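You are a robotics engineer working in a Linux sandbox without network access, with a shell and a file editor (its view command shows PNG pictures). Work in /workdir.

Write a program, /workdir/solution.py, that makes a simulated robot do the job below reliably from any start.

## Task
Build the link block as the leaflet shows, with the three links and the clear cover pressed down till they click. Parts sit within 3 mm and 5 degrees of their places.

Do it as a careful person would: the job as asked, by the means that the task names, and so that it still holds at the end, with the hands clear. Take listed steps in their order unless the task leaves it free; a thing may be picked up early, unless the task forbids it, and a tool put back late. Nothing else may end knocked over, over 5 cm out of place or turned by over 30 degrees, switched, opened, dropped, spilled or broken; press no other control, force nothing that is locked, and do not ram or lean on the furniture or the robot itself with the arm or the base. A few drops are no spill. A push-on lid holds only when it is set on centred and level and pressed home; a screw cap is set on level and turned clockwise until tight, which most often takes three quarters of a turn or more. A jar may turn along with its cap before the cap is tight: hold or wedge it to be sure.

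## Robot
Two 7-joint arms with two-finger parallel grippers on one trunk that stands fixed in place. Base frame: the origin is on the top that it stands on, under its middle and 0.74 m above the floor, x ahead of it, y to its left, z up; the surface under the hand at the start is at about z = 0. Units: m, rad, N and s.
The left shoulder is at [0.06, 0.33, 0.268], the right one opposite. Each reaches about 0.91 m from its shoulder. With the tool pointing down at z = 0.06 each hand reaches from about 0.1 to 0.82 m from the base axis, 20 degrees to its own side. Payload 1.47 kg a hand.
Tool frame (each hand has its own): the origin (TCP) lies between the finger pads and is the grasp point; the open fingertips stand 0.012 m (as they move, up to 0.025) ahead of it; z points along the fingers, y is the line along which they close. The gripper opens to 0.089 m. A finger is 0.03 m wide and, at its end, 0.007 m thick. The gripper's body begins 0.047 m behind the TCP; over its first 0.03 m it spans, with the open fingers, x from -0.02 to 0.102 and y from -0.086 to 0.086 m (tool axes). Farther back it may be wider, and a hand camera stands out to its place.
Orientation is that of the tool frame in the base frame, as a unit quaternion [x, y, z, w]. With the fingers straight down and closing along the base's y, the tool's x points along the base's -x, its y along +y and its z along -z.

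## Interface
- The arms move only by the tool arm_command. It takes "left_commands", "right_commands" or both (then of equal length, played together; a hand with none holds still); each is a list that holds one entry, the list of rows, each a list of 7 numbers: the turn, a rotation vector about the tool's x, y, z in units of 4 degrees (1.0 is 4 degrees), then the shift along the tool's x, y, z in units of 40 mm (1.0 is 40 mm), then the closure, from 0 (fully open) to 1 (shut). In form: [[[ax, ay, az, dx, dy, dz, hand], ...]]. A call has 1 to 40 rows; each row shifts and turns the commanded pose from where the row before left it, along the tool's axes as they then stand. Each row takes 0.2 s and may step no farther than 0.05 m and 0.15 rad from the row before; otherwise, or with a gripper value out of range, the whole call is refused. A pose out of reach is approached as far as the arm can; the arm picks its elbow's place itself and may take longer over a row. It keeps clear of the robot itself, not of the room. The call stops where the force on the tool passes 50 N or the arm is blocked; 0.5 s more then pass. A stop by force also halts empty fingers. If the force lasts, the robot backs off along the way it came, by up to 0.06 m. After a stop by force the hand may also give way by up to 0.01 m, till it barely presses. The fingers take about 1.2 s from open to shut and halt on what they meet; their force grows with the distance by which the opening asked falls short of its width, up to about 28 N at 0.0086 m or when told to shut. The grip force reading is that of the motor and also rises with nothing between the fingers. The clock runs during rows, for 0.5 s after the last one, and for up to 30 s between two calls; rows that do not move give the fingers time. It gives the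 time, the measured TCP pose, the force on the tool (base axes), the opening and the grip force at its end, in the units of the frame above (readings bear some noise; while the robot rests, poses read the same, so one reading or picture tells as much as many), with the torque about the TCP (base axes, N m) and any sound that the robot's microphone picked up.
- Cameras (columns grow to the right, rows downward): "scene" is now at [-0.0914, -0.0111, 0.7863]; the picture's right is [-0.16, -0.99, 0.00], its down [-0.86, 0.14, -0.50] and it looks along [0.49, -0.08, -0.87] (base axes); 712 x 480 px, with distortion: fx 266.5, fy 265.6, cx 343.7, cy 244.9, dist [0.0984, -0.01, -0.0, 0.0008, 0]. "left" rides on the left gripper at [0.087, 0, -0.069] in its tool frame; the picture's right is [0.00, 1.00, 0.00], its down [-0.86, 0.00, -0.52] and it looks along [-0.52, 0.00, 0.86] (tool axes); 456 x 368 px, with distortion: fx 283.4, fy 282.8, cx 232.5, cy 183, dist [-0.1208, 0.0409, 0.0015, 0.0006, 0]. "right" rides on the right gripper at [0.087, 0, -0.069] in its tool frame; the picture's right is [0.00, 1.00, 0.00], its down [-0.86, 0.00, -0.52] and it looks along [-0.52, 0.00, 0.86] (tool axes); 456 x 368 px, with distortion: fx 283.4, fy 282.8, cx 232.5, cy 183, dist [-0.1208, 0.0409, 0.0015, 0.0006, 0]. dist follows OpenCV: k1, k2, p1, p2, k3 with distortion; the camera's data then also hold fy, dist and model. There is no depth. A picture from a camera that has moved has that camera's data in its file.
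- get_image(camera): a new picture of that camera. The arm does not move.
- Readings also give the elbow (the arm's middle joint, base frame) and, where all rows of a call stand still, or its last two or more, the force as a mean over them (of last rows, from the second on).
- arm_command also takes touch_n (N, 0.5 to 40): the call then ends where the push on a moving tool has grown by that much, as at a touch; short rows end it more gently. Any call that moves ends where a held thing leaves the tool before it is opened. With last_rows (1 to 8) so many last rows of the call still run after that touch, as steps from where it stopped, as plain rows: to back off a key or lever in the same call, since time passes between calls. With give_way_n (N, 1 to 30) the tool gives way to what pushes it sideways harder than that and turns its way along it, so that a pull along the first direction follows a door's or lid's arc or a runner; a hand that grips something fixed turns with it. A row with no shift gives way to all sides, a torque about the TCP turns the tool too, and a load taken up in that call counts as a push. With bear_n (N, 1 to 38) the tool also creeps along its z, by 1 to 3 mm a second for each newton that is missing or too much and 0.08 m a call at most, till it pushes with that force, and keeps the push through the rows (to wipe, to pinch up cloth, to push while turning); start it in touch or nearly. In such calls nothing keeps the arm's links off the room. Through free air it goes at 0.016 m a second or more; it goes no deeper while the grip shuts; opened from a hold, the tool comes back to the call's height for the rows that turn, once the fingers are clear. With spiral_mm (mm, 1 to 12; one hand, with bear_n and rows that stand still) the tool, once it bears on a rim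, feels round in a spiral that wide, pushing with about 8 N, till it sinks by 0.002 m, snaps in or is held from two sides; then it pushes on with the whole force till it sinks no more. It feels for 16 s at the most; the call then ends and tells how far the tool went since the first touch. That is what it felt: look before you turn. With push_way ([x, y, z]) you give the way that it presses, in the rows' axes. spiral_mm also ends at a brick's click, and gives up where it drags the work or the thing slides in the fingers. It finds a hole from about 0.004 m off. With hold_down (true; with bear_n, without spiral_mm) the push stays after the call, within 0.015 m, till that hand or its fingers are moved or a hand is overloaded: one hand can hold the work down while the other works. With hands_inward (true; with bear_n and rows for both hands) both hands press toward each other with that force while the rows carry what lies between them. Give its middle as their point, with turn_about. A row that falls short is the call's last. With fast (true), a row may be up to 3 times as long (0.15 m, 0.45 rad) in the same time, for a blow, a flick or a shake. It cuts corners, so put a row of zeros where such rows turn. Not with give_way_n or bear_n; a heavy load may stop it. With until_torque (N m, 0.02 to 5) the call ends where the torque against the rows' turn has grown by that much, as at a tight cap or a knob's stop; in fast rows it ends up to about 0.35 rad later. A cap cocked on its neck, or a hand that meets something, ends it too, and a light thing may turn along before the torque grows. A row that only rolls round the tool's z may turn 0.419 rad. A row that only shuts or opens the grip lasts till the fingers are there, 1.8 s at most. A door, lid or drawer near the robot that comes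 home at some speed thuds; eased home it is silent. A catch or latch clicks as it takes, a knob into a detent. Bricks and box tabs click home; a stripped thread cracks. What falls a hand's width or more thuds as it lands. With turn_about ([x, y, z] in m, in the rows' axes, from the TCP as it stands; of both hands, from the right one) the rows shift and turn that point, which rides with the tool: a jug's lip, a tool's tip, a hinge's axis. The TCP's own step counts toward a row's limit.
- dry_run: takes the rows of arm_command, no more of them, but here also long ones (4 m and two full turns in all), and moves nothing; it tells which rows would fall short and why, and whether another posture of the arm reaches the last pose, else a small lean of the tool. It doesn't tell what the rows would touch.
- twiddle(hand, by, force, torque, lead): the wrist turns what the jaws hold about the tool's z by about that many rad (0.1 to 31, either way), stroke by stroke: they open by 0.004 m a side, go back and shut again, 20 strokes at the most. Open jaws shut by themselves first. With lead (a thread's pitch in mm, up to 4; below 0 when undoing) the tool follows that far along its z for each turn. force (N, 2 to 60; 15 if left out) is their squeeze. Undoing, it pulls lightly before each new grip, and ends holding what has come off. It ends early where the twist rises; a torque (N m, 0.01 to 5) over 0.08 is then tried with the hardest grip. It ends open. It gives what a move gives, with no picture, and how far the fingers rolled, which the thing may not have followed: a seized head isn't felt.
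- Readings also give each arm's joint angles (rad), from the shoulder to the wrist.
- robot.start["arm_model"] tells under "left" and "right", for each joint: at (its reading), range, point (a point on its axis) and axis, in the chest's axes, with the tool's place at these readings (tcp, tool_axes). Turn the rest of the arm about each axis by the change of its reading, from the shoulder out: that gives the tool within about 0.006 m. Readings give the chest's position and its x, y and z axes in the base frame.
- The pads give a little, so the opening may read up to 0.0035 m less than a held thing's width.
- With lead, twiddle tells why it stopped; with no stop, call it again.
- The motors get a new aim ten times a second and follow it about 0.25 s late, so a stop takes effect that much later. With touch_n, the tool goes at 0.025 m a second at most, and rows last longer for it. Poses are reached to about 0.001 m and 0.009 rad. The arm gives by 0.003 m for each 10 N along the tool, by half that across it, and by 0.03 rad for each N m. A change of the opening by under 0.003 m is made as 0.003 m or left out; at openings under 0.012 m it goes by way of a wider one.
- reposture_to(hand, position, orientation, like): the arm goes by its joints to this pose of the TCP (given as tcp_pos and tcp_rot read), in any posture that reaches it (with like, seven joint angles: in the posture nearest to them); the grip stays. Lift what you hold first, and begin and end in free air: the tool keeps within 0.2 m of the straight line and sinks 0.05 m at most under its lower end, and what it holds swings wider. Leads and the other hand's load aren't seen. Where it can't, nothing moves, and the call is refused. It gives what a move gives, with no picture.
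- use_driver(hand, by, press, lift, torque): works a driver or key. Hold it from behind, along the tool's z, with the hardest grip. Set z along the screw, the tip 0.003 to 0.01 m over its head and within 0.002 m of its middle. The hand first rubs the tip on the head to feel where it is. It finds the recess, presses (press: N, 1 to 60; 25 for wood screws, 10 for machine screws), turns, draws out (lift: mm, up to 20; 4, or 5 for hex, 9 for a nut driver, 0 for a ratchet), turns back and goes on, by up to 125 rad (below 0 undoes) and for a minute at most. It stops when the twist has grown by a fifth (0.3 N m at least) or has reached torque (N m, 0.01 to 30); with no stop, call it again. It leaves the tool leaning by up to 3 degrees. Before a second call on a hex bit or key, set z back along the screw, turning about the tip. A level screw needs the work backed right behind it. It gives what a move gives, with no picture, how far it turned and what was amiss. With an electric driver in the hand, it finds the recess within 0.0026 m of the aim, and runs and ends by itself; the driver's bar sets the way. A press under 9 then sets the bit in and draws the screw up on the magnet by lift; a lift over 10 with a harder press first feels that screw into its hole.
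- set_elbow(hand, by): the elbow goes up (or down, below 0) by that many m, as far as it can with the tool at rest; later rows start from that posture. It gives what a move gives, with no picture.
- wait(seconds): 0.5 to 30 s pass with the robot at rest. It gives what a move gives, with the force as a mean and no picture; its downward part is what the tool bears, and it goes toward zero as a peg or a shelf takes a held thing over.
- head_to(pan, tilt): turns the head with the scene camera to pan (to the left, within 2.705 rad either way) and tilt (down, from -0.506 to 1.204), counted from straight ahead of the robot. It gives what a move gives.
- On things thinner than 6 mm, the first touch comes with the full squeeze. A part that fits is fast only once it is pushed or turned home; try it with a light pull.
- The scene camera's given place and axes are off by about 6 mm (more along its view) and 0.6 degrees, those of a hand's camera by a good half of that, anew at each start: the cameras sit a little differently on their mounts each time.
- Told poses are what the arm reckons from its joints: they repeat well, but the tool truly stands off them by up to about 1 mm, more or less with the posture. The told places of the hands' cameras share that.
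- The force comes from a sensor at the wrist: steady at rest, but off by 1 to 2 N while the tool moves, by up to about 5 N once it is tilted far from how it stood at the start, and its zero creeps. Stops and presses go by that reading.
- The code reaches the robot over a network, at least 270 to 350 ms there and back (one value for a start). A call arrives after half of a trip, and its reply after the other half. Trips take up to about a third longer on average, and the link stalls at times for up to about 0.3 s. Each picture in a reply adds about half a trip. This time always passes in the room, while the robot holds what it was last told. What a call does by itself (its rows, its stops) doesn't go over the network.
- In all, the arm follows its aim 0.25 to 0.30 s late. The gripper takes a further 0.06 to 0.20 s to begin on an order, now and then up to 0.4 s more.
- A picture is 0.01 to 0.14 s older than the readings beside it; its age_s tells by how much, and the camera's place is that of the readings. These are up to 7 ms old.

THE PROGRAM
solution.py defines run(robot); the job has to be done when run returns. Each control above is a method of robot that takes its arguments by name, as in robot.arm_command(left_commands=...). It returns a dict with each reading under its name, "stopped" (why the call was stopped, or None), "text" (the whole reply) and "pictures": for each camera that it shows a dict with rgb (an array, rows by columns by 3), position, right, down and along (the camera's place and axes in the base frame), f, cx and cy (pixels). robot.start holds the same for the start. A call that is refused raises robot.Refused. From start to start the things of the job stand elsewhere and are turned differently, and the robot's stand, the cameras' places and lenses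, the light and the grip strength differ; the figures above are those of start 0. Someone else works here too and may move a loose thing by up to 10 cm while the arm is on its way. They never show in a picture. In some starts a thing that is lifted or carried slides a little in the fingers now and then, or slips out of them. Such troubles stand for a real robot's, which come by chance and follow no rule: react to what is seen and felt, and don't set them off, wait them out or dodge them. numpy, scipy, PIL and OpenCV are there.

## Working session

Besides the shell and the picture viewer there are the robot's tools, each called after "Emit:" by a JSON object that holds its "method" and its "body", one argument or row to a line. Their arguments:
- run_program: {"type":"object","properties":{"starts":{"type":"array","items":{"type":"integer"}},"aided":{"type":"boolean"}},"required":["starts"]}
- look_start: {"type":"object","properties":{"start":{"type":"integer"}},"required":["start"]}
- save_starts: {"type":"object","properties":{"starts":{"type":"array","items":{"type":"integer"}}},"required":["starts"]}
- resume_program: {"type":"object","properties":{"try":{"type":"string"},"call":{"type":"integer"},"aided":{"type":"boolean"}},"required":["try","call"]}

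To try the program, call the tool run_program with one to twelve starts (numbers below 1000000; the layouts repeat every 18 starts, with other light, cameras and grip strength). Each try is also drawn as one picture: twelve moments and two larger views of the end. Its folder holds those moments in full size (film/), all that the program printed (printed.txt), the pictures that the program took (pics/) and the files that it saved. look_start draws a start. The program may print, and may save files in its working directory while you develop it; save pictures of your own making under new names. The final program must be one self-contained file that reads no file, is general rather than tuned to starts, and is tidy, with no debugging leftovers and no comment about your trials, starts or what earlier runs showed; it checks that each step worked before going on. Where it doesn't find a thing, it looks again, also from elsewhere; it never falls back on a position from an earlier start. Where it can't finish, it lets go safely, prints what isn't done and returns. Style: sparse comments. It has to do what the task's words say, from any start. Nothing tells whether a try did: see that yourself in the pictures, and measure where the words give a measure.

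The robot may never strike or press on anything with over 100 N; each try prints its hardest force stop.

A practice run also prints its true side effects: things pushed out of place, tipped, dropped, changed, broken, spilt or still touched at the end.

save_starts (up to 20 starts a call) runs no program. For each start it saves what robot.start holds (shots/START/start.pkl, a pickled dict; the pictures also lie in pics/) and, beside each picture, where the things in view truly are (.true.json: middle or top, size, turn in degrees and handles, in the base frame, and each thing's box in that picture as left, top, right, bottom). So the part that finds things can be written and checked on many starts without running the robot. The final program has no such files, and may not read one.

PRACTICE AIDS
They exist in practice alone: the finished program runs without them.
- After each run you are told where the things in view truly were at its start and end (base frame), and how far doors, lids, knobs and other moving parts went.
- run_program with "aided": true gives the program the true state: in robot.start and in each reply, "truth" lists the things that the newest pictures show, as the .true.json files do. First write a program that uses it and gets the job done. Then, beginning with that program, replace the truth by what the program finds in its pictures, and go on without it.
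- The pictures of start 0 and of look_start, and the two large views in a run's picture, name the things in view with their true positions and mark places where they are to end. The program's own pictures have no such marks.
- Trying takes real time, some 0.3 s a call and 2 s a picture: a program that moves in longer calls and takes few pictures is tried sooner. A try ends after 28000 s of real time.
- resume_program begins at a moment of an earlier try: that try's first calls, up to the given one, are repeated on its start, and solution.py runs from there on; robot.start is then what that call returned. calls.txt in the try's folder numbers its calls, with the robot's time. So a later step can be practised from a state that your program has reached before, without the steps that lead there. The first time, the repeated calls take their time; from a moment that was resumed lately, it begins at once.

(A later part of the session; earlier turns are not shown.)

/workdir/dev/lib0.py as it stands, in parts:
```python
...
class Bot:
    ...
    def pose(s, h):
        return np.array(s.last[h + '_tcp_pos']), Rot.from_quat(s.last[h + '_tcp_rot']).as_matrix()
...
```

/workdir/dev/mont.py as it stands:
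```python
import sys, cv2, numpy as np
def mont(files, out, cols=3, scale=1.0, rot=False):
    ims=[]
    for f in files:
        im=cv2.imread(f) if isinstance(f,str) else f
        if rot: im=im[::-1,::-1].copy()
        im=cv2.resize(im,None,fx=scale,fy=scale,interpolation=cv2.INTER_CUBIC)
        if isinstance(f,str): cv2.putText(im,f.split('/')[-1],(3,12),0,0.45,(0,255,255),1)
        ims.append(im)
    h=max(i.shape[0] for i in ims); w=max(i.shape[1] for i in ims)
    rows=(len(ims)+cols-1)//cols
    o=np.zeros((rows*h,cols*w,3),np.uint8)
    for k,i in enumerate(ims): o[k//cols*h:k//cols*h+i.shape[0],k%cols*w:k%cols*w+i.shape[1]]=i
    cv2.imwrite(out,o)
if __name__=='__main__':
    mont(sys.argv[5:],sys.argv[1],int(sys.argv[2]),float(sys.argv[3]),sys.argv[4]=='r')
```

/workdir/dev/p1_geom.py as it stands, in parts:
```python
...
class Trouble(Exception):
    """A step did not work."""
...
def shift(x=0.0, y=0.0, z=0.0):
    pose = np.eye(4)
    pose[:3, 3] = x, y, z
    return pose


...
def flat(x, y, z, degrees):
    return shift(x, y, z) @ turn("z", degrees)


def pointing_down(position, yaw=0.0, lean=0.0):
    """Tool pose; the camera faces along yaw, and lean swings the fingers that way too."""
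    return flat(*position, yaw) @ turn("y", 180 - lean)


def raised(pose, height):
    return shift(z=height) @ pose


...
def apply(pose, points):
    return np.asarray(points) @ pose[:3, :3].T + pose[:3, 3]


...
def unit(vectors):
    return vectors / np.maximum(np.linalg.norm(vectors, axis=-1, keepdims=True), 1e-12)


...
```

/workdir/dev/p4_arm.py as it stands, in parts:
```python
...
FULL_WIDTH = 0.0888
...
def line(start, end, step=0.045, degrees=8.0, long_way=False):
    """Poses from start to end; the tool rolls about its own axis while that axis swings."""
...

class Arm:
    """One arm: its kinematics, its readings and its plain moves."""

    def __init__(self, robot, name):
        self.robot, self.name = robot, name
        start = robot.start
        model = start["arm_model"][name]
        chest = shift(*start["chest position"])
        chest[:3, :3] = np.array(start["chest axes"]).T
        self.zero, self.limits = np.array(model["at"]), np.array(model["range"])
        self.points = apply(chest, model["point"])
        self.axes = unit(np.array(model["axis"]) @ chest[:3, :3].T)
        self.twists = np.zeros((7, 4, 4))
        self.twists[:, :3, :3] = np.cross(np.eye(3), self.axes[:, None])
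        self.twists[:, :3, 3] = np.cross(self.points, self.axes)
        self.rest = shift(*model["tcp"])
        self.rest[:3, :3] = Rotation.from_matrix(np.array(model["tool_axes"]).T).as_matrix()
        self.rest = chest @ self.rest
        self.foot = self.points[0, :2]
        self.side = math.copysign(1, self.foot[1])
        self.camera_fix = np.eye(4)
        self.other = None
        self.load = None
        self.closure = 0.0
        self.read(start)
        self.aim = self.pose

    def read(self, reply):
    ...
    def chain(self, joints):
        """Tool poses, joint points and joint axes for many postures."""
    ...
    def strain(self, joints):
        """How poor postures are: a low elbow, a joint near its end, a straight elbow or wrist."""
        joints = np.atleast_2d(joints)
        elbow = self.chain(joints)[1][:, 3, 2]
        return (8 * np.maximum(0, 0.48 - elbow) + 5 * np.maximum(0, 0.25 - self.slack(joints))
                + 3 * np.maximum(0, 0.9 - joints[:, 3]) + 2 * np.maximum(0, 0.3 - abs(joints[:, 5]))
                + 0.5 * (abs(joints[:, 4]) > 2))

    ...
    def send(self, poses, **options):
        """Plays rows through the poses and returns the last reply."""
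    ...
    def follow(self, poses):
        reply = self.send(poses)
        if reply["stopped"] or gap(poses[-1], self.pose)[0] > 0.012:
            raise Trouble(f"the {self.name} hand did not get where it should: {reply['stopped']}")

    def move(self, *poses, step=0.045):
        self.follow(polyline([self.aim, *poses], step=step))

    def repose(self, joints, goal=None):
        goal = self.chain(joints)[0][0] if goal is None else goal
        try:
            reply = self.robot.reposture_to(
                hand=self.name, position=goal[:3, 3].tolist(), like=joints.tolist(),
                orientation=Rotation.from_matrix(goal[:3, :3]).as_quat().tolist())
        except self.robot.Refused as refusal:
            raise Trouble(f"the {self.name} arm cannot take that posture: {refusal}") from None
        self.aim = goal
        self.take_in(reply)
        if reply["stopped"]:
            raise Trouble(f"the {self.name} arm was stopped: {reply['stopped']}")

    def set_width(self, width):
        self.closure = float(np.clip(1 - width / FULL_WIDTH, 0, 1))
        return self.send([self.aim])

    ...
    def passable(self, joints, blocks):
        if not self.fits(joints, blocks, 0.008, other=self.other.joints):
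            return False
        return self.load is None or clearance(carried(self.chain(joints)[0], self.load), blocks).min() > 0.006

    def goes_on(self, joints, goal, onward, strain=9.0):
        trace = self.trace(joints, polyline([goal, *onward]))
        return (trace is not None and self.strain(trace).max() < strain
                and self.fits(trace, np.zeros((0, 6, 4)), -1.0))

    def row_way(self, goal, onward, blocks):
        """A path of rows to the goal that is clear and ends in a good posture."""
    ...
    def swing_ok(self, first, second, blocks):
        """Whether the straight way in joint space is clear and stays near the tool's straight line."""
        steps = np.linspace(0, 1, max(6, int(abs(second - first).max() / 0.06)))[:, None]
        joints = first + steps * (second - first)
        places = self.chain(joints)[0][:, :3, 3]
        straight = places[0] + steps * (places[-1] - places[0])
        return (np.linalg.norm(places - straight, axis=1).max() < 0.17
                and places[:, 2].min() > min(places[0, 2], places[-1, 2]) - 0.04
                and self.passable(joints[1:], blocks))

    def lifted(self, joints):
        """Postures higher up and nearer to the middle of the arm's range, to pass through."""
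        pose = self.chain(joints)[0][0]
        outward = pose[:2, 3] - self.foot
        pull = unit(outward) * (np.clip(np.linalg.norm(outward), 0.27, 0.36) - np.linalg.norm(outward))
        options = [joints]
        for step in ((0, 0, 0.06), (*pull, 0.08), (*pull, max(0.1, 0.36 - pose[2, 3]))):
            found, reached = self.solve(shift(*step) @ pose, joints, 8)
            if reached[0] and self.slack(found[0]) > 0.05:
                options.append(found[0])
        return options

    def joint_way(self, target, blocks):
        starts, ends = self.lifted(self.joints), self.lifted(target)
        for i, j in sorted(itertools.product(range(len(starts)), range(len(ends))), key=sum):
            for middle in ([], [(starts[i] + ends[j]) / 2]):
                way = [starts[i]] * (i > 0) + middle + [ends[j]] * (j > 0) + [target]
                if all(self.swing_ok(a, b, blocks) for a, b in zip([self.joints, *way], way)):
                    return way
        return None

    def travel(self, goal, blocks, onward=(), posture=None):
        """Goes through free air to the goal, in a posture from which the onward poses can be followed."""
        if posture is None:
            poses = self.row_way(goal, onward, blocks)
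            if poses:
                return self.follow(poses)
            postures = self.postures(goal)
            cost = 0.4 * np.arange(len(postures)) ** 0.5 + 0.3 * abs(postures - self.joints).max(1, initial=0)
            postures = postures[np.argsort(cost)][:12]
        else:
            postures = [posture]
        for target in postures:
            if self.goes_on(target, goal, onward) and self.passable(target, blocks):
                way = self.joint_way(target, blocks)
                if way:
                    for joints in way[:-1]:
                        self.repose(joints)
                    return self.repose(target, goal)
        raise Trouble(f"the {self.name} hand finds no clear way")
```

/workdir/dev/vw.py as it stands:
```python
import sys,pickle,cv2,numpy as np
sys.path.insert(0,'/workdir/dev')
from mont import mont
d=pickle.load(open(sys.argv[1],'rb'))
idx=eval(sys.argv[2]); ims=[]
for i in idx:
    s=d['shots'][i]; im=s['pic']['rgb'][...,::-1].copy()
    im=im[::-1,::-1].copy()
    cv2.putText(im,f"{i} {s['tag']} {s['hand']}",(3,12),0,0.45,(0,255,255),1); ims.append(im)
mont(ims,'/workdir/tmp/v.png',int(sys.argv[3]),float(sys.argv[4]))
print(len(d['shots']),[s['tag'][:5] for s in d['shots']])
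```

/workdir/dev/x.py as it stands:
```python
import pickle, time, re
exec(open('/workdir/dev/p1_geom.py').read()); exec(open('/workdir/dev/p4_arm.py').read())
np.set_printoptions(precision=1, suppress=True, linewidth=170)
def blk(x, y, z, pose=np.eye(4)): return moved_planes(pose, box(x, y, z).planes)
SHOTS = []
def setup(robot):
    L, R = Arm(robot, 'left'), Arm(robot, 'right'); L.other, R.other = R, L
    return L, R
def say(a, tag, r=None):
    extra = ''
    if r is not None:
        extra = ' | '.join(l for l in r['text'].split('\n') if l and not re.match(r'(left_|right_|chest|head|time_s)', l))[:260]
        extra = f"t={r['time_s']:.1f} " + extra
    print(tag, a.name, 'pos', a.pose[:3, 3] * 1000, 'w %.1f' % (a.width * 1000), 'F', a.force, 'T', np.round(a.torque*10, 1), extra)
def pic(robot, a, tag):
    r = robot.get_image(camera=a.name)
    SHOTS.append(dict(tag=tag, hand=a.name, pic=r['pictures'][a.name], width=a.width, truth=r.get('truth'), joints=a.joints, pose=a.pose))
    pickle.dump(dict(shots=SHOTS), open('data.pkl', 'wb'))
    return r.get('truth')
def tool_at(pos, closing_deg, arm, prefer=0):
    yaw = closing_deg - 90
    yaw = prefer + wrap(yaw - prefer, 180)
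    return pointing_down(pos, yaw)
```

```bash
cd /workdir; python - <<'E'
import re
s=open('dev/p4_arm.py').read()
old=s[s.index("    def travel(self"):]
new='''    def travel(self, goal, blocks, onward=(), posture=None):
        """Goes through free air to the goal, in a posture from which the onward poses can be followed."""
        if posture is None:
            poses = self.row_way(goal, onward, blocks)
            if poses:
                return self.follow(poses)
            postures = self.postures(goal)
            cost = 0.4 * np.arange(len(postures)) ** 0.5 + 0.3 * abs(postures - self.joints).max(1, initial=0)
            postures = postures[np.argsort(cost)][:12]
        else:
            postures = [posture] * 3
        for target in postures:
            if self.goes_on(target, goal, onward) and self.passable(target, blocks):
                way = self.joint_way(target, blocks)
                if way and all(self.repose(joints) for joints in way[:-1]) and self.repose(target, goal):
                    return
        raise Trouble(f"the {self.name} hand finds no clear way")
'''
s=s.replace(old,new)
s=s.replace('''        except self.robot.Refused as refusal:
            raise Trouble(f"the {self.name} arm cannot take that posture: {refusal}") from None
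''','''        except self.robot.Refused as refusal:
            print('REFUSED', refusal, self.joints, joints)  # DEV
            self.refused.append(np.r_[self.joints, joints])
            return False
''')
s=s.replace('''            raise Trouble(f"the {self.name} arm was stopped: {reply['stopped']}")
''','''            raise Trouble(f"the {self.name} arm was stopped: {reply['stopped']}")
        return True
''')
s=s.replace('''        self.load = None
''','''        self.load = None
        self.refused = []
''')
s=s.replace('''        steps = np.linspace(0, 1, max(6,''','''        if any(abs(np.r_[first, second] - swing).max() < 0.1 for swing in self.refused):
            return False
        steps = np.linspace(0, 1, max(6,''')
open('dev/p4_arm.py','w').write(s)
E
sed -i "s/(left_|right_|chest|head|time_s)/(left_|right_|chest|head|time_s|left joints|right joints)/" dev/x.py
cat > solution.py <<'E'
exec(open('/workdir/dev/x.py').read())
def run(robot):
    L, R = setup(robot)
    L.closure = 1 - L.width / FULL_WIDTH
    blocks = np.array([blk((450, 800), (-380, 100), (0, 270)), blk((0, 800), 800, (0, 60))])
    base = flat(0.320, -0.111, 0, 54)
    def tr(names):
        r = robot.get_image(camera='scene')
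        for t in r['truth']:
            if t['name'] in names: print('   ', t['name'], t['centre'], t['yaw'], t['tilt'])
    for (x, y, z, yaw), hole, face in (((212, 275, 29, 20), (0, -22), 90),):
        a = L
        tz = (z + 25 - 16 + 24) / 1000
        g = tool_at((x / 1000, y / 1000, tz), yaw + face, a, 90)
        a.travel(raised(g, 0.07), blocks, [g]); pic(robot, a, 'pre')
        a.set_width(0.032); a.move(g)
        r = a.set_width(0.0); say(a, 'grip', r)
        a.move(raised(g, 0.08))
        goal = tool_at(apply(base, np.array([*hole, 12 + 34 + 24]) / 1000), 54 + 90 + face, a, -30)
        a.travel(raised(goal, 0.05), blocks, [goal]); pic(robot, a, 'above')
        a.move(raised(goal, 0.019))
        r = a.send(line(a.aim, raised(goal, -0.004), step=0.003), touch_n=10); say(a, 'touch %.1f' % (1000 * (a.pose[2, 3] - goal[2, 3])), r)
        r = a.send([a.aim] * 5, bear_n=25); say(a, 'bear %.1f' % (1000 * (a.pose[2, 3] - goal[2, 3])), r)
        r = a.set_width(0.028); a.move(raised(a.aim, 0.06)); pic(robot, a, 'left')
    for (x, y), bx in (((336, 126), 52), ((336, 201), 0)):
        a = L
        g = tool_at((x / 1000, y / 1000, (4 + 20 + 24) / 1000), -90, a, 0)
        a.travel(raised(g, 0.07), blocks, [g]); pic(robot, a, 'pre')
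        a.set_width(0.032); a.move(g)
        r = a.set_width(0.0); say(a, 'grip', r); pic(robot, a, 'gripped')
        a.move(raised(g, 0.09)); say(a, 'lifted'); pic(robot, a, 'held')
        goal = tool_at(apply(base, np.array([bx, 0, 48 + 20 + 24]) / 1000), 54, a, -30)
        a.travel(raised(goal, 0.04), blocks, [goal]); pic(robot, a, 'above')
        a.move(raised(goal, 0.017))
        r = a.send(line(a.aim, raised(goal, -0.002), step=0.003), touch_n=3); say(a, 'touch %.1f' % (1000 * (a.pose[2, 3] - goal[2, 3])), r)
        for f in (6, 10, 15, 20, 26, 32):
            r = a.send([a.aim] * 5, bear_n=f); say(a, 'bear %d %.1f' % (f, 1000 * (a.pose[2, 3] - goal[2, 3])), r)
        pic(robot, a, 'in')
        r = a.set_width(0.028); a.move(raised(a.aim, 0.06)); 
        for t in pic(robot, a, 'left') or []:
            if 'link' in t['name'] and 'leaf' not in t['name']: print('   ', t['name'], t['centre'], t['yaw'], t['tilt'])
    L.travel(pointing_down((0.3, 0.3, 0.25)), blocks)
    a = R
    blocks = np.array([blk((450, 800), (-380, 100), (0, 270)), blk((0, 800), 800, (0, 90))])
    g = tool_at((0.245, -0.418, (78 - 10 + 24.7) / 1000), -97, a, 180)
    a.set_width(0.03)
    a.travel(raised(g, 0.06), blocks, [g]); pic(robot, a, 'pre')
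    a.move(g); r = a.set_width(0.0); say(a, 'grip', r); pic(robot, a, 'gripped')
    a.move(raised(g, 0.13)); pic(robot, a, 'held')
    goal = tool_at(apply(base, np.array([26, 0, 86 - 10 + 24.7]) / 1000), 54, a, 0)
    a.travel(raised(goal, 0.09), blocks, [goal]); pic(robot, a, 'above')
    a.move(raised(goal, 0.02)); pic(robot, a, 'above')
    r = a.send(line(a.aim, raised(goal, -0.006), step=0.003), touch_n=5); say(a, 'touch %.1f' % (1000 * (a.pose[2, 3] - goal[2, 3])), r)
    if a.pose[2, 3] - goal[2, 3] > 0.005:
        r = a.send([a.aim], bear_n=10, spiral_mm=4); say(a, 'spiral %.1f' % (1000 * (a.pose[2, 3] - goal[2, 3])), r)
    pic(robot, a, 'in')
    r = a.set_width(0.012); say(a, 'open', r); a.move(raised(a.aim, 0.06)); pic(robot, a, 'left')
    a.set_width(0.05)
    blocks = np.array([blk((450, 800), (-380, 100), (0, 270)), blk((0, 800), 800, (0, 125))])
    g = tool_at((0.355, -0.387, (123 - 12 + 24) / 1000), -97, a, 0)
    a.travel(raised(g, 0.06), blocks, [g]); pic(robot, a, 'pre')
    a.move(g); r = a.set_width(0.0); say(a, 'grip', r); pic(robot, a, 'gripped')
    a.move(raised(g, 0.1)); say(a, 'lifted'); pic(robot, a, 'held')
    goal = tool_at(apply(base, np.array([0, 0, 8.5 + 105 - 12 + 24]) / 1000), 54, a, 0)
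    a.travel(raised(goal, 0.11), blocks, [goal]); pic(robot, a, 'above')
    a.move(raised(goal, 0.03)); pic(robot, a, 'above')
    r = a.send(line(a.aim, raised(goal, -0.004), step=0.003), touch_n=4); say(a, 'touch %.1f' % (1000 * (a.pose[2, 3] - goal[2, 3])), r)
    if a.pose[2, 3] - goal[2, 3] > 0.014:
        r = a.send([a.aim], bear_n=10, spiral_mm=4); say(a, 'spiral %.1f' % (1000 * (a.pose[2, 3] - goal[2, 3])), r)
    for f in (6, 10, 15, 20, 26, 32):
        r = a.send([a.aim] * 5, bear_n=f); say(a, 'bear %d %.1f' % (f, 1000 * (a.pose[2, 3] - goal[2, 3])), r)
    pic(robot, a, 'in')
    r = a.set_width(0.05); a.move(raised(a.aim, 0.08)); pic(robot, a, 'left')
E
```

```text
(no output)
```

Emit:
{"method": "resume_program", "body": {
  "try": "runs/008_start12",
  "call": 58,
  "aided": true
}}

```text
start 12: the program crashed; ended at 135 s after 26 calls; force stops 0; side effects: none; picture: runs/009_start12/film.png
truly, at the start (base frame, m): link block base middle [0.321, -0.112, 0.014], turned 54.0 degrees; large fork terminal middle [0.212, 0.275, 0.029], turned 20.0 degrees; large fork terminal middle [0.166, 0.234, 0.025], turned -90.0 degrees; large fork terminal middle [0.172, 0.194, 0.025], turned 78.0 degrees; large fork terminal middle [0.266, 0.275, 0.029], turned -167.0 degrees; large fork terminal middle [0.317, 0.341, 0.025], turned -43.0 degrees; large fork terminal middle [0.389, 0.216, 0.025], turned -175.0 degrees; blue barrier middle [0.255, -0.329, 0.041], turned -97.0 degrees; blue barrier middle [0.245, -0.418, 0.041], turned -97.0 degrees; copper link middle [0.336, 0.275, 0.022], turned -90.0 degrees; copper link middle [0.336, 0.201, 0.022], turned -90.0 degrees; copper link middle [0.336, 0.126, 0.022], turned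 -90.0 degrees; clear cover middle [0.355, -0.387, 0.071], turned -97.0 degrees; link block leaflet middle [0.538, -0.142, 0.133], turned -90.0 degrees; black parts board middle [0.28, 0.2, 0.009], turned -90.0 degrees; black parts board middle [0.301, -0.381, 0.009], turned -97.0 degrees
truly, at the end (base frame, m): link block base middle [0.32, -0.111, 0.014], turned 54.0 degrees; large fork terminal middle [0.337, -0.124, 0.037], turned -36.0 degrees; large fork terminal middle [0.166, 0.234, 0.025], turned -90.0 degrees; large fork terminal middle [0.172, 0.194, 0.025], turned 78.0 degrees; large fork terminal middle [0.302, -0.098, 0.037], turned 144.0 degrees; large fork terminal middle [0.332, -0.056, 0.037], turned -35.0 degrees; large fork terminal middle [0.368, -0.081, 0.037], turned -36.0 degrees; blue barrier middle [0.255, -0.329, 0.041], turned -97.0 degrees; blue barrier middle [0.245, -0.418, 0.041], turned -97.0 degrees; copper link middle [0.335, 0.275, 0.022], turned -90.0 degrees; clear cover middle [0.355, -0.387, 0.071], turned -97.0 degrees; link block leaflet middle [0.538, -0.142, 0.133], turned -90.0 degrees; black parts board middle [0.301, -0.381, 0.009], turned -97.0 degrees; duster middle [0.271, -0.634, 0.017], its own corners [[0.335, -0.704, 0.001], [0.371, -0.627, 0.009], [0.18, -0.589, 0.001], [0.209, -0.726, 0.001]], 27% lying open; black parts board middle [0.28, 0.2, 0.009], turned -90.0 degrees
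REFUSED it found no way there; nothing moved [ 0.4 -0.5  0.1  2.6 -1.4 -0.  -1.3] [-0.5 -0.6  0.5  2.6 -2.8 -1.1  0.1]
REFUSED it found no way there; nothing moved [ 0.4 -0.5  0.1  2.6 -1.4 -0.  -1.3] [-0.3 -0.5  0.5  2.7 -2.9 -0.8  0.3]
REFUSED it found no way there; nothing moved [ 0.1 -0.5  0.3  2.7 -2.2 -0.4 -0.5] [-0.2 -0.4  0.4  2.7 -2.9 -0.8  0.3]
grip left pos [212.1 275.2  62. ] w 16.5 F [ 0.   0.1 -0.2] T [0.1 0.1 0.1] t=114.6 
REFUSED it found no way there; nothing moved [-0.1 -0.5  0.3  2.7 -3.  -0.9  0.4] [-0.1 -0.6  0.3  2.6 -3.  -1.1  0.4]
REFUSED it found no way there; nothing moved [-0.1 -0.5  0.3  2.7 -3.  -0.9  0.4] [ 0.6 -0.4  0.1  2.4 -1.5  0.3 -1.1]
REFUSED it found no way there; nothing moved [-0.1 -0.5  0.3  2.7 -3.  -0.9  0.4] [ 1.6  0.2 -0.7  1.9 -3.  -1.1  0.2]
REFUSED it found no way there; nothing moved [-0.1 -0.5  0.3  2.7 -3.  -0.9  0.4] [ 0.9 -0.5 -0.2  2.6 -1.6  0.1 -1. ]
REFUSED it found no way there; nothing moved [-0.1 -0.5  0.3  2.7 -3.  -0.9  0.4] [ 2.   0.3 -1.2  1.9 -2.8 -1.1  0. ]
touch -0.2 left pos [ 338.  -124.    69.8] w 16.5 F [-0.7  1.4  7.8] T [0.8 0.7 0.1] t=129.3 
bear -2.2 left pos [ 338.7 -124.7   67.8] w 16.5 F [-2.5  3.3 23. ] T [0.9 0.8 0. ] t=131.2 
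Traceback (most recent call last):
  File "solution.py", line 24, in run
    r = a.set_width(0.028); a.move(raised(a.aim, 0.06)); pic(robot, a, 'left')
                            ~~~~~~^^^^^^^^^^^^^^^^^^^^^
  File "<string>", line 221, in move
  File "<string>", line 218, in follow
<run_path>.Trouble: the left hand did not get where it should: None
```

```bash
cd /workdir; cat >> dev/x.py <<'E'

class Logged:
    """Dev only: logs every call and keeps the replies."""
    def __init__(self, robot):
        self._r, self.start, self.Refused = robot, robot.start, robot.Refused
        self._f = open('log.txt', 'w'); self._p = open('replies.pkl', 'wb'); self._n = 0
        pickle.dump(('start', {}, dict(robot.start)), self._p)
    def __getattr__(self, name):
        def call(**kw):
            short = {k: (f'{len(v[0])} rows sum {np.round(np.sum(v[0], 0)[:6], 2).tolist()} c={v[0][-1][6]:.2f}' if k.endswith('commands') else np.round(v, 2).tolist() if isinstance(v, list) else v) for k, v in kw.items()}
            self._n += 1
            try: r = getattr(self._r, name)(**kw)
            except self.Refused as e:
                print(self._n, name, short, 'REFUSED', e, file=self._f, flush=True); pickle.dump((name, kw, str(e)), self._p); self._p.flush(); raise
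            pickle.dump((name, kw, dict(r)), self._p); self._p.flush()
            extra = ' | '.join(l for l in r['text'].split('\n') if l and not re.match(r'(left_|right_|chest|head|time_s|left joints|right joints)', l))[:300]
            h = kw.get('hand') or ('left' if 'left_commands' in kw else 'right')
            st = f"t={r['time_s']:.1f} {np.array(r[h + '_tcp_pos']) * 1000} q{np.round(r[h + '_joint angles'], 2).tolist()} w={r[h + '_gripper_width'] * 1000:.1f} F{np.array(r[h + '_ft_force'])}" if 'left_tcp_pos' in r else ''
            print(self._n, name, short, st, extra if name != 'get_image' else '', file=self._f, flush=True)
            return r
        return call
E
cat runs/009_start12/calls.txt | tail -12; python - <<'E'
import sys; sys.path.insert(0,'/workdir/dev')
from mont import mont; import glob
f=sorted(glob.glob('/workdir/runs/009_start12/film/*.png'))
mont(f[-4:],'/workdir/tmp/v.png',2,0.9)
E
```

```text
65 112.8 s arm_command
66 114.6 s arm_command
67 115.9 s arm_command
68 120.5 s reposture_to
69 122.9 s reposture_to
70 124.9 s reposture_to
71 125.3 s get_image
72 126.8 s arm_command
73 129.3 s arm_command
74 131.2 s arm_command
75 133.6 s arm_command
76 134.9 s arm_command
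```

View /workdir/tmp/v.png

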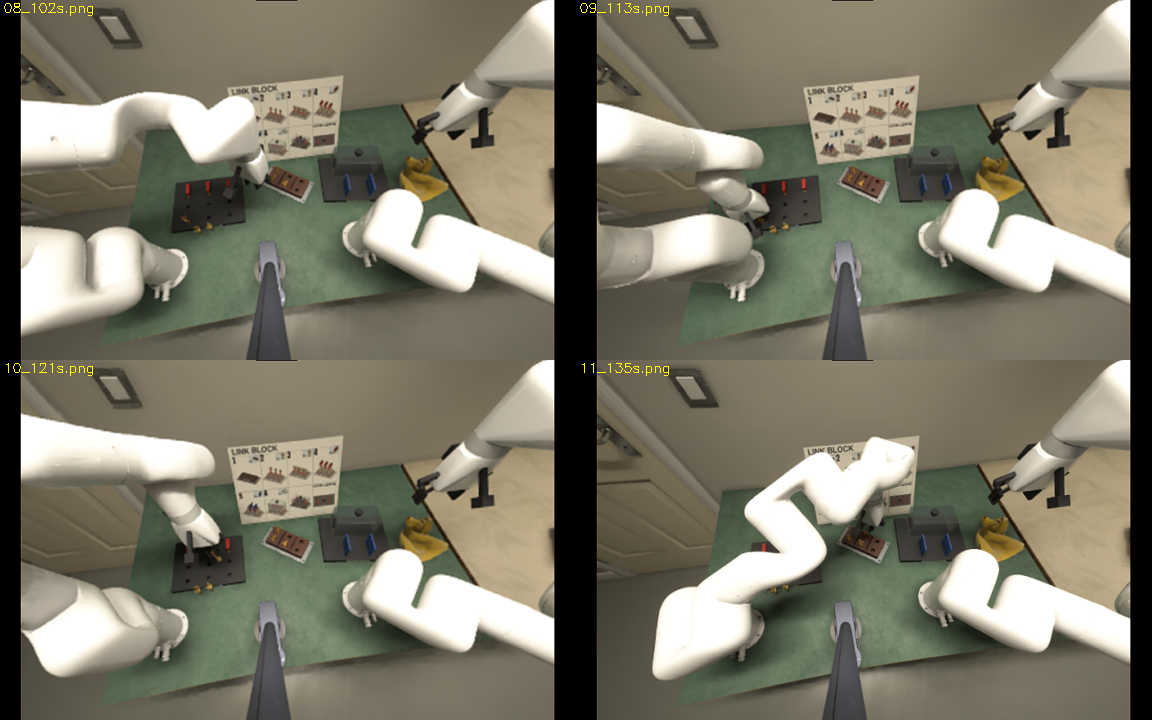

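```bash
cd /workdir; cp solution.py dev/exp2.py; cat > solution.py <<'E'
exec(open('/workdir/dev/x.py').read())
def run(robot):
    robot = Logged(robot)
    L, R = setup(robot)
    a = L; a.closure = 1.0
    say(a, 'start', robot.start)
    print(robot.start['text'])
    r = a.send([a.aim] * 5, bear_n=25); say(a, 'bear', r)
    r = a.set_width(0.028); say(a, 'open', r)
    r = a.send(line(a.aim, raised(a.aim, 0.06))); say(a, 'up', r)
    print(r['text'])
E
```

```text
(no output)
```

Emit:
{"method": "resume_program", "body": {
  "try": "runs/009_start12",
  "call": 73,
  "aided": false
}}

```text
start 12: the program ran to its end; ended at 131 s after 3 calls; force stops 0; side effects: none; picture: runs/010_start12/film.png
truly, at the start (base frame, m): link block base middle [0.321, -0.112, 0.014], turned 54.0 degrees; large fork terminal middle [0.212, 0.275, 0.029], turned 20.0 degrees; large fork terminal middle [0.166, 0.234, 0.025], turned -90.0 degrees; large fork terminal middle [0.172, 0.194, 0.025], turned 78.0 degrees; large fork terminal middle [0.266, 0.275, 0.029], turned -167.0 degrees; large fork terminal middle [0.317, 0.341, 0.025], turned -43.0 degrees; large fork terminal middle [0.389, 0.216, 0.025], turned -175.0 degrees; blue barrier middle [0.255, -0.329, 0.041], turned -97.0 degrees; blue barrier middle [0.245, -0.418, 0.041], turned -97.0 degrees; copper link middle [0.336, 0.275, 0.022], turned -90.0 degrees; copper link middle [0.336, 0.201, 0.022], turned -90.0 degrees; copper link middle [0.336, 0.126, 0.022], turned -90.0 degrees; clear cover middle [0.355, -0.387, 0.071], turned -97.0 degrees; link block leaflet middle [0.538, -0.142, 0.133], turned -90.0 degrees; black parts board middle [0.28, 0.2, 0.009], turned -90.0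 degrees; black parts board middle [0.301, -0.381, 0.009], turned -97.0 degrees
truly, at the end (base frame, m): link block base middle [0.32, -0.111, 0.014], turned 54.0 degrees; large fork terminal middle [0.338, -0.124, 0.037], turned -36.0 degrees; large fork terminal middle [0.166, 0.234, 0.025], turned -90.0 degrees; large fork terminal middle [0.172, 0.194, 0.025], turned 78.0 degrees; large fork terminal middle [0.302, -0.098, 0.037], turned 144.0 degrees; large fork terminal middle [0.332, -0.056, 0.037], turned -35.0 degrees; large fork terminal middle [0.368, -0.081, 0.037], turned -36.0 degrees; blue barrier middle [0.255, -0.329, 0.041], turned -97.0 degrees; blue barrier middle [0.245, -0.418, 0.041], turned -97.0 degrees; copper link middle [0.336, 0.275, 0.022], turned -90.0 degrees; clear cover middle [0.355, -0.387, 0.071], turned -97.0 degrees; link block leaflet middle [0.538, -0.142, 0.133], turned -90.0 degrees; black parts board middle [0.301, -0.381, 0.009], turned -97.0 degrees; duster middle [0.271, -0.634, 0.017], its own corners [[0.335, -0.704, 0.001], [0.371, -0.627, 0.009], [0.18, -0.589, 0.001], [0.209, -0.726, 0.001]], 27% lying open; black parts board middle [0.28, 0.2, 0.009], turned -90.0 degrees
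start left pos [ 338.2 -124.2   70.4] w 16.5 F [-0.6  1.4  7.4] T [0.6 0.8 0.1] t=125.7 
time_s: 125.7
left_tcp_pos: [0.3382, -0.1242, 0.0704]
left_tcp_rot: [0.308, 0.951, -0.001, 0.0]
left_ft_force: [-0.6, 1.4, 7.4]
left_ft_torque: [0.06, 0.08, 0.01]
left_gripper_width: 0.0165
left_grasp_force: 28.2
left_joint angles: [1.393, 1.07, -0.845, 1.147, -2.37, -1.232, -0.042]
left_elbow: [0.1471, 0.068, 0.3779]
right_tcp_pos: [0.2511, -0.4999, 0.3002]
right_tcp_rot: [0.001, 1.0, -0.001, 0.0]
right_ft_force: [0.5, 0.0, 0.2]
right_ft_torque: [0.01, 0.06, 0.01]
right_gripper_width: 0.0887
right_grasp_force: 0.1
right_joint angles: [0.838, -1.442, -0.682, 2.374, -0.773, 2.028, -2.812]
right_elbow: [-0.1062, -0.5639, 0.3458]
left joints allow a turn about the tool's z of: [3.316, -3.316]
chest position: [0.0001, 0.0001, 0.268]
chest axes: [[1.0, 0.0, 0.0001], [0.0, 1.0, 0.0], [-0.0001, 0.0, 1.0]]
head pan, tilt: [-0.147, 1.072]
bear left pos [ 338.6 -124.6   70. ] w 16.5 F [-2.2  2.8 24.1] T [1.5 1.2 0.1] t=127.7 
open left pos [ 338.5 -124.5   70.2] w 27.5 F [ 0.2 -0.3  0. ] T [0.5 0.3 0.1] t=130.0 
up left pos [ 337.9 -124.5  116. ] w 27.5 F [ 0.   0.  -0.7] T [0.1 0.  0.1] t=131.3 
time_s: 131.3
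left_tcp_pos: [0.3379, -0.1245, 0.116]
left_tcp_rot: [0.308, 0.951, 0.002, 0.001]
left_ft_force: [0.0, 0.0, -0.7]
left_ft_torque: [0.01, 0.0, 0.01]
left_gripper_width: 0.0275
left_grasp_force: 0.1
left_joint angles: [1.395, 1.026, -0.878, 1.089, -2.4, -1.325, -0.012]
left_elbow: [0.1471, 0.0728, 0.391]
right_tcp_pos: [0.2512, -0.4999, 0.3001]
right_tcp_rot: [0.001, 1.0, -0.001, -0.001]
right_ft_force: [0.2, 0.0, 0.0]
right_ft_torque: [0.01, 0.02, 0.01]
right_gripper_width: 0.0887
right_grasp_force: 0.0
right_joint angles: [0.838, -1.442, -0.682, 2.374, -0.773, 2.028, -2.812]
right_elbow: [-0.1062, -0.5639, 0.3458]
left joints allow a turn about the tool's z of: [3.316, -3.316]
chest position: [0.0001, 0.0001, 0.268]
chest axes: [[1.0, 0.0, 0.0], [0.0, 1.0, 0.0], [0.0, 0.0, 1.0]]
head pan, tilt: [-0.147, 1.072]
```

```bash
cd /workdir; cat > solution.py <<'E'
exec(open('/workdir/dev/x.py').read())
def run(robot):
    robot = Logged(robot)
    L, R = setup(robot)
    a = L; a.closure = 1.0
    r = a.send([a.aim] * 5, bear_n=25)
    r = robot.wait(seconds=1)
    r = a.set_width(0.028)
    r = robot.wait(seconds=1)
    r = a.send(line(a.aim, raised(a.aim, 0.06)))
    r = robot.wait(seconds=1)
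    r = a.send(line(a.aim, raised(a.aim, 0.02)))
    r = robot.wait(seconds=1)
    r = a.send(line(a.aim, raised(a.aim, -0.04)))
    r = robot.wait(seconds=1)
    r = a.send(line(a.aim, raised(a.aim, 0.06)))
    r = robot.wait(seconds=1)
E
sed -i "s/h = kw.get('hand') or ('left' if 'left_commands' in kw else 'right')/h = self._h = kw.get('hand') or ('left' if 'left_commands' in kw else 'right' if 'right_commands' in kw else self._h)/; s/self._n = 0/self._n = 0; self._h = 'left'/" dev/x.py
```

```text
(no output)
```

Emit:
{"method": "resume_program", "body": {
  "try": "runs/009_start12",
  "call": 73
}}

```text
start 12: the program ran to its end; ended at 147 s after 12 calls; force stops 0; side effects: none; picture: runs/011_start12/film.png
truly, at the start (base frame, m): link block base middle [0.321, -0.112, 0.014], turned 54.0 degrees; large fork terminal middle [0.212, 0.275, 0.029], turned 20.0 degrees; large fork terminal middle [0.166, 0.234, 0.025], turned -90.0 degrees; large fork terminal middle [0.172, 0.194, 0.025], turned 78.0 degrees; large fork terminal middle [0.266, 0.275, 0.029], turned -167.0 degrees; large fork terminal middle [0.317, 0.341, 0.025], turned -43.0 degrees; large fork terminal middle [0.389, 0.216, 0.025], turned -175.0 degrees; blue barrier middle [0.255, -0.329, 0.041], turned -97.0 degrees; blue barrier middle [0.245, -0.418, 0.041], turned -97.0 degrees; copper link middle [0.336, 0.275, 0.022], turned -90.0 degrees; copper link middle [0.336, 0.201, 0.022], turned -90.0 degrees; copper link middle [0.336, 0.126, 0.022], turned -90.0 degrees; clear cover middle [0.355, -0.387, 0.071], turned -97.0 degrees; link block leaflet middle [0.538, -0.142, 0.133], turned -90.0 degrees; black parts board middle [0.28, 0.2, 0.009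], turned -90.0 degrees; black parts board middle [0.301, -0.381, 0.009], turned -97.0 degrees
truly, at the end (base frame, m): link block base middle [0.32, -0.111, 0.014], turned 54.0 degrees; large fork terminal middle [0.338, -0.124, 0.037], turned -36.0 degrees; large fork terminal middle [0.166, 0.234, 0.025], turned -90.0 degrees; large fork terminal middle [0.172, 0.194, 0.025], turned 78.0 degrees; large fork terminal middle [0.302, -0.098, 0.037], turned 144.0 degrees; large fork terminal middle [0.332, -0.056, 0.037], turned -35.0 degrees; large fork terminal middle [0.368, -0.081, 0.037], turned -36.0 degrees; blue barrier middle [0.255, -0.329, 0.041], turned -97.0 degrees; blue barrier middle [0.245, -0.418, 0.041], turned -97.0 degrees; copper link middle [0.336, 0.275, 0.022], turned -90.0 degrees; clear cover middle [0.355, -0.387, 0.071], turned -97.0 degrees; link block leaflet middle [0.538, -0.142, 0.133], turned -90.0 degrees; black parts board middle [0.301, -0.381, 0.009], turned -97.0 degrees; duster middle [0.271, -0.634, 0.017], its own corners [[0.335, -0.704, 0.001], [0.371, -0.627, 0.009], [0.18, -0.589, 0.001], [0.209, -0.726, 0.001]], 27% lying open; black parts board middle [0.28, 0.2, 0.009], turned -90.0 degrees
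```

```bash
cd /workdir; cat runs/011*/log.txt
```

```text
1 arm_command {'left_commands': '5 rows sum [0.0, 0.0, 0.0, 0.0, 0.0, 0.0] c=1.00', 'bear_n': 25} t=127.7 [ 338.6 -124.6   70. ] q[1.4, 1.06, -0.84, 1.16, -2.37, -1.22, -0.05] w=16.5 F[-2.2  2.8 24.1] 
2 wait {'seconds': 1} t=129.5 [ 338.6 -124.6   70. ] q[1.4, 1.06, -0.84, 1.16, -2.37, -1.22, -0.05] w=16.5 F[-2.   2.7 24. ] 
3 arm_command {'left_commands': '1 rows sum [0.0, 0.0, 0.0, 0.0, 0.0, 0.0] c=0.68'} t=131.9 [ 338.6 -124.5   70.2] q[1.4, 1.06, -0.84, 1.16, -2.37, -1.22, -0.05] w=27.5 F[ 0.4 -0.4 -0.2] 
4 wait {'seconds': 1} t=133.7 [ 338.6 -124.5   70.2] q[1.4, 1.06, -0.84, 1.16, -2.37, -1.22, -0.05] w=27.5 F[ 0.3 -0.3  0. ] 
5 arm_command {'left_commands': '2 rows sum [0.0, 0.0, 0.0, -0.01, -0.0, -1.5] c=0.68'} t=135.0 [ 338.1 -123.8  116.4] q[1.4, 1.02, -0.88, 1.1, -2.4, -1.32, -0.02] w=27.5 F[ 0.3 -0.1 -0.6] 
6 wait {'seconds': 1} t=136.9 [ 338.3 -123.7  116. ] q[1.4, 1.02, -0.88, 1.1, -2.4, -1.32, -0.01] w=27.5 F[ 0.   0.  -0.4] 
7 arm_command {'left_commands': '1 rows sum [0.0, 0.0, 0.0, -0.0, 0.0, -0.5] c=0.68'} t=138.0 [ 338.2 -123.9  136. ] q[1.39, 1.01, -0.89, 1.06, -2.41, -1.36, 0.0] w=27.5 F[-0.1 -0.1  0. ] 
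8 wait {'seconds': 1} t=139.9 [ 338.1 -124.1  136.2] q[1.39, 1.01, -0.89, 1.06, -2.41, -1.36, 0.0] w=27.5 F[ 0.3 -0.2 -0.1] 
9 arm_command {'left_commands': '1 rows sum [0.0, 0.0, 0.0, 0.0, -0.0, 1.0] c=0.68'} t=141.0 [ 337.9 -124.6   96.4] q[1.4, 1.04, -0.86, 1.12, -2.39, -1.28, -0.02] w=27.5 F[ 0.3 -0.1 -0.2] 
10 wait {'seconds': 1} t=142.9 [ 337.7 -124.4   96. ] q[1.4, 1.04, -0.86, 1.12, -2.39, -1.28, -0.02] w=27.5 F[ 0.2  0.  -0.6] 
11 arm_command {'left_commands': '2 rows sum [0.0, 0.0, 0.0, -0.0, 0.0, -1.5] c=0.68'} t=145.0 [ 338.4 -123.8  155.1] q[1.38, 1.0, -0.9, 1.02, -2.42, -1.41, 0.01] w=27.5 F[ 0.  -0.3 -0.2] 
12 wait {'seconds': 1} t=146.9 [ 338.4 -123.8  155.2] q[1.38, 1.0, -0.9, 1.02, -2.42, -1.41, 0.01] w=27.5 F[ 0.  -0.2 -0.2] 
```

```bash
cd /workdir; python - <<'E'
s=open('dev/p4_arm.py').read()
old=s[s.index("    def lifted(self"):]
new='''    def lifted(self, joints):
        """Steps up and toward the middle of the arm's range, each with the posture that it leads to."""
        pose = self.chain(joints)[0][0]
        outward = pose[:2, 3] - self.foot
        pull = unit(outward) * (np.clip(np.linalg.norm(outward), 0.27, 0.36) - np.linalg.norm(outward))
        options = [(np.zeros(3), joints)]
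        for step in ((0, 0, 0.06), (*pull, 0.02), (*pull, 0.08), (*pull, max(0.1, 0.36 - pose[2, 3]))):
            trace = self.trace(joints, line(pose, shift(*step) @ pose))
            if trace is not None:
                options.append((np.array(step), trace[-1]))
        return options

    def swing(self, goal, target, blocks):
        """Goes to the target posture: rows out, joint moves across, rows in. False if there is no way."""
        for _ in range(5):
            starts, ends = self.lifted(self.joints), self.lifted(target)
            pairs = sorted(itertools.product(range(len(starts)), range(len(ends))), key=sum)
            ways = ((starts[i], ends[j], [(starts[i][1] + ends[j][1]) / 2] * halves)
                    for i, j in pairs for halves in (0, 1))
            for (out, first), (into, last), middle in ways:
                stops = [first, *middle, last]
                if (all(self.swing_ok(a, b, blocks) for a, b in zip(stops, stops[1:]))
                        and self.passable(between(self.joints, first)[1:] if out.any() else last, blocks)
                        and self.passable(between(last, target), blocks)):
                    break
            else:
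                return False
            if out.any():
                self.move(shift(*out) @ self.aim)
            if all(self.repose(joints) for joints in middle) and self.repose(last, shift(*into) @ goal):
                if into.any():
                    self.move(goal)
                return True
        return False

    def travel(self, goal, blocks, onward=(), posture=None):
        """Goes through free air to the goal, in a posture from which the onward poses can be followed."""
        if posture is None:
            poses = self.row_way(goal, onward, blocks)
            if poses:
                return self.follow(poses)
            postures = self.postures(goal)
            cost = 0.4 * np.arange(len(postures)) ** 0.5 + 0.3 * abs(postures - self.joints).max(1, initial=0)
            postures = postures[np.argsort(cost + self.strain(postures))][:12] if len(postures) else []
        else:
            postures = [posture]
        for target in postures:
            if self.goes_on(target, goal, onward) and self.passable(target, blocks) and self.swing(goal, target, blocks):
                return
        raise Trouble(f"the {self.name} hand finds no clear way")
'''
s=s.replace(old,new)
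s=s.replace('''        steps = np.linspace(0, 1, max(6, int(abs(second - first).max() / 0.06)))[:, None]
        joints = first + steps * (second - first)
        places = self.chain(joints)[0][:, :3, 3]
        straight = places[0] + steps * (places[-1] - places[0])
''','''        joints = between(first, second)
        places = self.chain(joints)[0][:, :3, 3]
        straight = np.linspace(places[0], places[-1], len(places))
''')
s=s.replace('''class Arm:''','''def between(first, second):
    return np.linspace(first, second, max(6, int(abs(second - first).max() / 0.06)))


class Arm:''')
s=s.replace('''        reply = self.send(poses)
        if reply["stopped"] or gap''','''        reply = self.send(poses)
        if not reply["stopped"] and 2 * MM < gap(poses[-1], self.pose)[0] < 0.03:
            reply = self.send(line(self.aim, poses[-1]))
        if reply["stopped"] or gap''')
open('dev/p4_arm.py','w').write(s)
s=open('dev/exp2.py').read()
a=s.index("    for (x, y, z, yaw), hole"); b=s.index("    for (x, y), bx in")
s=s[:a]+"    L.set_width(0.028); L.move(raised(L.aim, 0.06))\n"+s[b:]
s=s.replace("    L, R = setup(robot)","    robot = Logged(robot); L, R = setup(robot)")
open('solution.py','w').write(s)
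E
```

```text
(no output)
```

Emit:
{"method": "resume_program", "body": {
  "try": "runs/009_start12",
  "call": 73,
  "aided": true
}}

```text
start 12: the program ran to its end; ended at 283 s after 100 calls; force stops 0; side effects: none; picture: runs/012_start12/film.png
truly, at the start (base frame, m): link block base middle [0.321, -0.112, 0.014], turned 54.0 degrees; large fork terminal middle [0.212, 0.275, 0.029], turned 20.0 degrees; large fork terminal middle [0.166, 0.234, 0.025], turned -90.0 degrees; large fork terminal middle [0.172, 0.194, 0.025], turned 78.0 degrees; large fork terminal middle [0.266, 0.275, 0.029], turned -167.0 degrees; large fork terminal middle [0.317, 0.341, 0.025], turned -43.0 degrees; large fork terminal middle [0.389, 0.216, 0.025], turned -175.0 degrees; blue barrier middle [0.255, -0.329, 0.041], turned -97.0 degrees; blue barrier middle [0.245, -0.418, 0.041], turned -97.0 degrees; copper link middle [0.336, 0.275, 0.022], turned -90.0 degrees; copper link middle [0.336, 0.201, 0.022], turned -90.0 degrees; copper link middle [0.336, 0.126, 0.022], turned -90.0 degrees; clear cover middle [0.355, -0.387, 0.071], turned -97.0 degrees; link block leaflet middle [0.538, -0.142, 0.133], turned -90.0 degrees; black parts board middle [0.28, 0.2, 0.009], turned -90.0 degrees; black parts board middle [0.301, -0.381, 0.009], turned -97.0 degrees
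truly, at the end (base frame, m): link block base middle [0.32, -0.111, 0.014], turned 54.0 degrees; large fork terminal middle [0.338, -0.124, 0.037], turned -36.0 degrees; large fork terminal middle [0.166, 0.234, 0.025], turned -90.0 degrees; large fork terminal middle [0.172, 0.194, 0.025], turned 78.0 degrees; large fork terminal middle [0.302, -0.098, 0.037], turned 144.0 degrees; large fork terminal middle [0.332, -0.056, 0.037], turned -35.0 degrees; large fork terminal middle [0.368, -0.082, 0.037], turned -36.0 degrees; blue barrier middle [0.255, -0.329, 0.041], turned -97.0 degrees; blue barrier middle [0.335, -0.09, 0.049], turned 54.0 degrees; copper link middle [0.335, 0.276, 0.022], turned -90.0 degrees; copper link middle [0.32, -0.111, 0.066], turned -126.0 degrees; copper link middle [0.35, -0.069, 0.066], turned -126.0 degrees; clear cover middle [0.32, -0.111, 0.061], turned -126.0 degrees; link block leaflet middle [0.538, -0.142, 0.133], turned -90.0 degrees; black parts board middle [0.279, 0.201, 0.009], turned -90.0 degrees; black parts board middle [0.301, -0.381, 0.009], turned -97.0 degrees
 0.2 0.2] 
touch 1.0 left pos [ 320.3 -111.5   93. ] w 14.0 F [-0.2  0.3  0.1] T [0.2 0.1 0.2] t=193.4 stopped in row 7 (left hand): the force on the tool changed by as much as was asked; the commanded pose now lies on the row's line, as far along as the tool got
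bear 6 0.9 left pos [ 320.4 -111.8   92.9] w 14.0 F [-1.6  2.8  5.9] T [1.1 0.6 0.2] t=195.4 
bear 10 0.8 left pos [ 320.5 -111.8   92.8] w 14.0 F [-2.8  3.6 10.8] T [1.3 1.4 0.2] t=197.3 
bear 15 0.6 left pos [ 320.6 -112.    92.6] w 14.0 F [-3.9  5.  14.5] T [2.2 1.6 0.2] t=199.3 
bear 20 -0.4 left pos [ 319.7 -111.1   91.6] w 14.0 F [-6.  10.2 20. ] T [1.5 0.6 0.1] t=201.2 heard: snap
bear 26 -0.4 left pos [ 319.7 -111.2   91.6] w 14.0 F [-7.8 12.9 25.7] T [2.7 1.  0.2] t=203.2 
bear 32 -5.0 left pos [ 321.6 -112.7   87. ] w 14.0 F [-6.8 11.6 27.4] T [2.  0.4 0.2] t=205.2 
    link block base [0.32, -0.111, 0.014] 54.0 0
    copper link [0.335, 0.276, 0.022] -90.0 0
    copper link [0.32, -0.111, 0.066] -126.0 0
    copper link [0.35, -0.069, 0.066] -126.0 0
grip right pos [ 244.1 -418.5   92.2] w 4.0 F [0.6 0.3 0.3] T [-0.5  0.7  0.1] t=227.3 
touch -0.5 right pos [334.4 -90.6 100.2] w 4.0 F [0.3 0.8 0.8] T [0.1 0.1 0.4] t=240.6 stopped in row 9 (right hand): the force on the tool changed by as much as was asked; the commanded pose now lies on the row's line, as far along as the tool got
open right pos [334.4 -90.6 100.2] w 11.2 F [0.2 0.2 0.4] T [-0.2  0.1  0.2] t=242.4 
grip right pos [ 356.5 -386.8  135.9] w 27.2 F [-0.4  0.1  0.5] T [-1.1 -0.2  0.2] t=252.9 
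lifted right pos [ 356.3 -386.2  235.8] w 27.2 F [ 0.2  0.  -1.9] T [0.  0.1 0.1] 
touch 1.9 right pos [ 320.8 -112.4  127.4] w 27.2 F [ 0.4 -0.2 -1.8] T [-0.2  0.1  0.4] t=264.7 stopped in row 12 (right hand): the force on the tool changed by as much as was asked; the commanded pose now lies on the row's line, as far along as the tool got
bear 6 1.7 right pos [ 320.9 -112.3  127.2] w 27.2 F [-0.1 -2.4  3.9] T [-1.2  0.7  0.8] t=266.7 
bear 10 1.7 right pos [ 321.  -112.2  127.2] w 27.2 F [-0.7 -3.2  6.2] T [-1.9  1.1  1.1] t=268.6 
bear 15 1.6 right pos [ 321.2 -112.   127.1] w 27.2 F [-2.7 -5.4 12.7] T [-2.2  1.9  1.4] t=270.6 
bear 20 0.5 right pos [ 321.1 -112.4  126. ] w 27.2 F [-5.2 -9.2 17.4] T [-2.3  2.   1.5] t=272.5 heard: snap
bear 26 0.5 right pos [ 321.1 -112.4  126. ] w 27.2 F [-7.1 -9.1 22.4] T [-2.9  2.5  1.4] t=274.5 
bear 32 0.5 right pos [ 321.2 -112.4  126. ] w 27.2 F [ -9.9 -11.6  29.8] T [-3.4  3.2  1.3] t=276.4
```

```bash
cd /workdir; grep -v '^    ' runs/012_start12/printed.txt | head -14 | cut -c1-140; grep -c REFUSED runs/012_start12/log.txt; python dev/vw.py runs/012_start12/data.pkl "[1,2,3,4,5,13,14,15,16,17,18,19,20,21,22,23,24,25]" 6 0.6
```

```text
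grip left pos [337.2 125.9  48.2] w 14.0 F [ 0.  -1.1 -0.2] T [-0.3 -0.1  0.4] t=137.5 
lifted left pos [336.4 126.2 139. ] w 14.0 F [ 0.2 -0.6 -0.7] T [0.8 0.3 0.1] 
REFUSED it found no way there; nothing moved [ 1.8  0.3 -1.6  1.6 -2.8 -1.5  0.3] [ 1.2 -0.1 -0.6  1.8 -1.3 -0.  -1.3]
REFUSED it found no way there; nothing moved [ 1.8  0.3 -1.5  1.5 -2.8 -1.6  0.3] [ 1.1 -0.  -0.6  2.  -1.3 -0.3 -1.4]
REFUSED it found no way there; nothing moved [ 1.8  0.3 -1.5  1.5 -2.8 -1.6  0.3] [ 1.4 -0.  -0.8  1.8 -1.4 -0.1 -1.3]
REFUSED it found no way there; nothing moved [ 1.8  0.3 -1.5  1.5 -2.8 -1.6  0.3] [ 1.6 -0.  -0.9  1.8 -1.5 -0.1 -1.2]
touch 1.6 left pos [350.8 -69.1  93.6] w 14.0 F [ 0.1 -0.3  0.3] T [0.5 0.  0.2] t=151.6 stopped in row 7 (left hand): the force on the tool
bear 6 1.5 left pos [351.1 -69.4  93.5] w 14.0 F [-0.5  0.7  5.6] T [0.5 0.4 0.2] t=153.7 
bear 10 1.4 left pos [351.1 -69.5  93.4] w 14.0 F [-0.4  0.  10.5] T [0.8 0.3 0.2] t=155.8 
bear 15 1.3 left pos [351.3 -69.6  93.3] w 14.0 F [-1.1  1.5 14.1] T [0.4 0.6 0.2] t=157.7 
bear 20 0.5 left pos [351.  -69.4  92.5] w 14.0 F [-5.   5.6 20.6] T [1.5 0.2 0.1] t=159.7 heard: snap
bear 26 0.5 left pos [351.  -69.4  92.5] w 14.0 F [-5.6  6.6 24.6] T [1.8 0.7 0. ] t=161.6 
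bear 32 -2.7 left pos [351.5 -69.9  89.3] w 14.0 F [-5.1  5.2 29.3] T [1.9 0.2 0.1] t=163.5 
grip left pos [335.9 201.3  47.9] w 14.0 F [ 0.   0.1 -0.1] T [-0.1 -0.2  0.3] t=182.5 
4
26 ['pre', 'gripp', 'held', 'above', 'in', 'left', 'pre', 'gripp', 'held', 'above', 'in', 'left', 'pre', 'gripp', 'held', 'above', 'above', 'in', 'left', 'pre', 'gripp', 'held', 'above', 'above', 'in', 'left']
```

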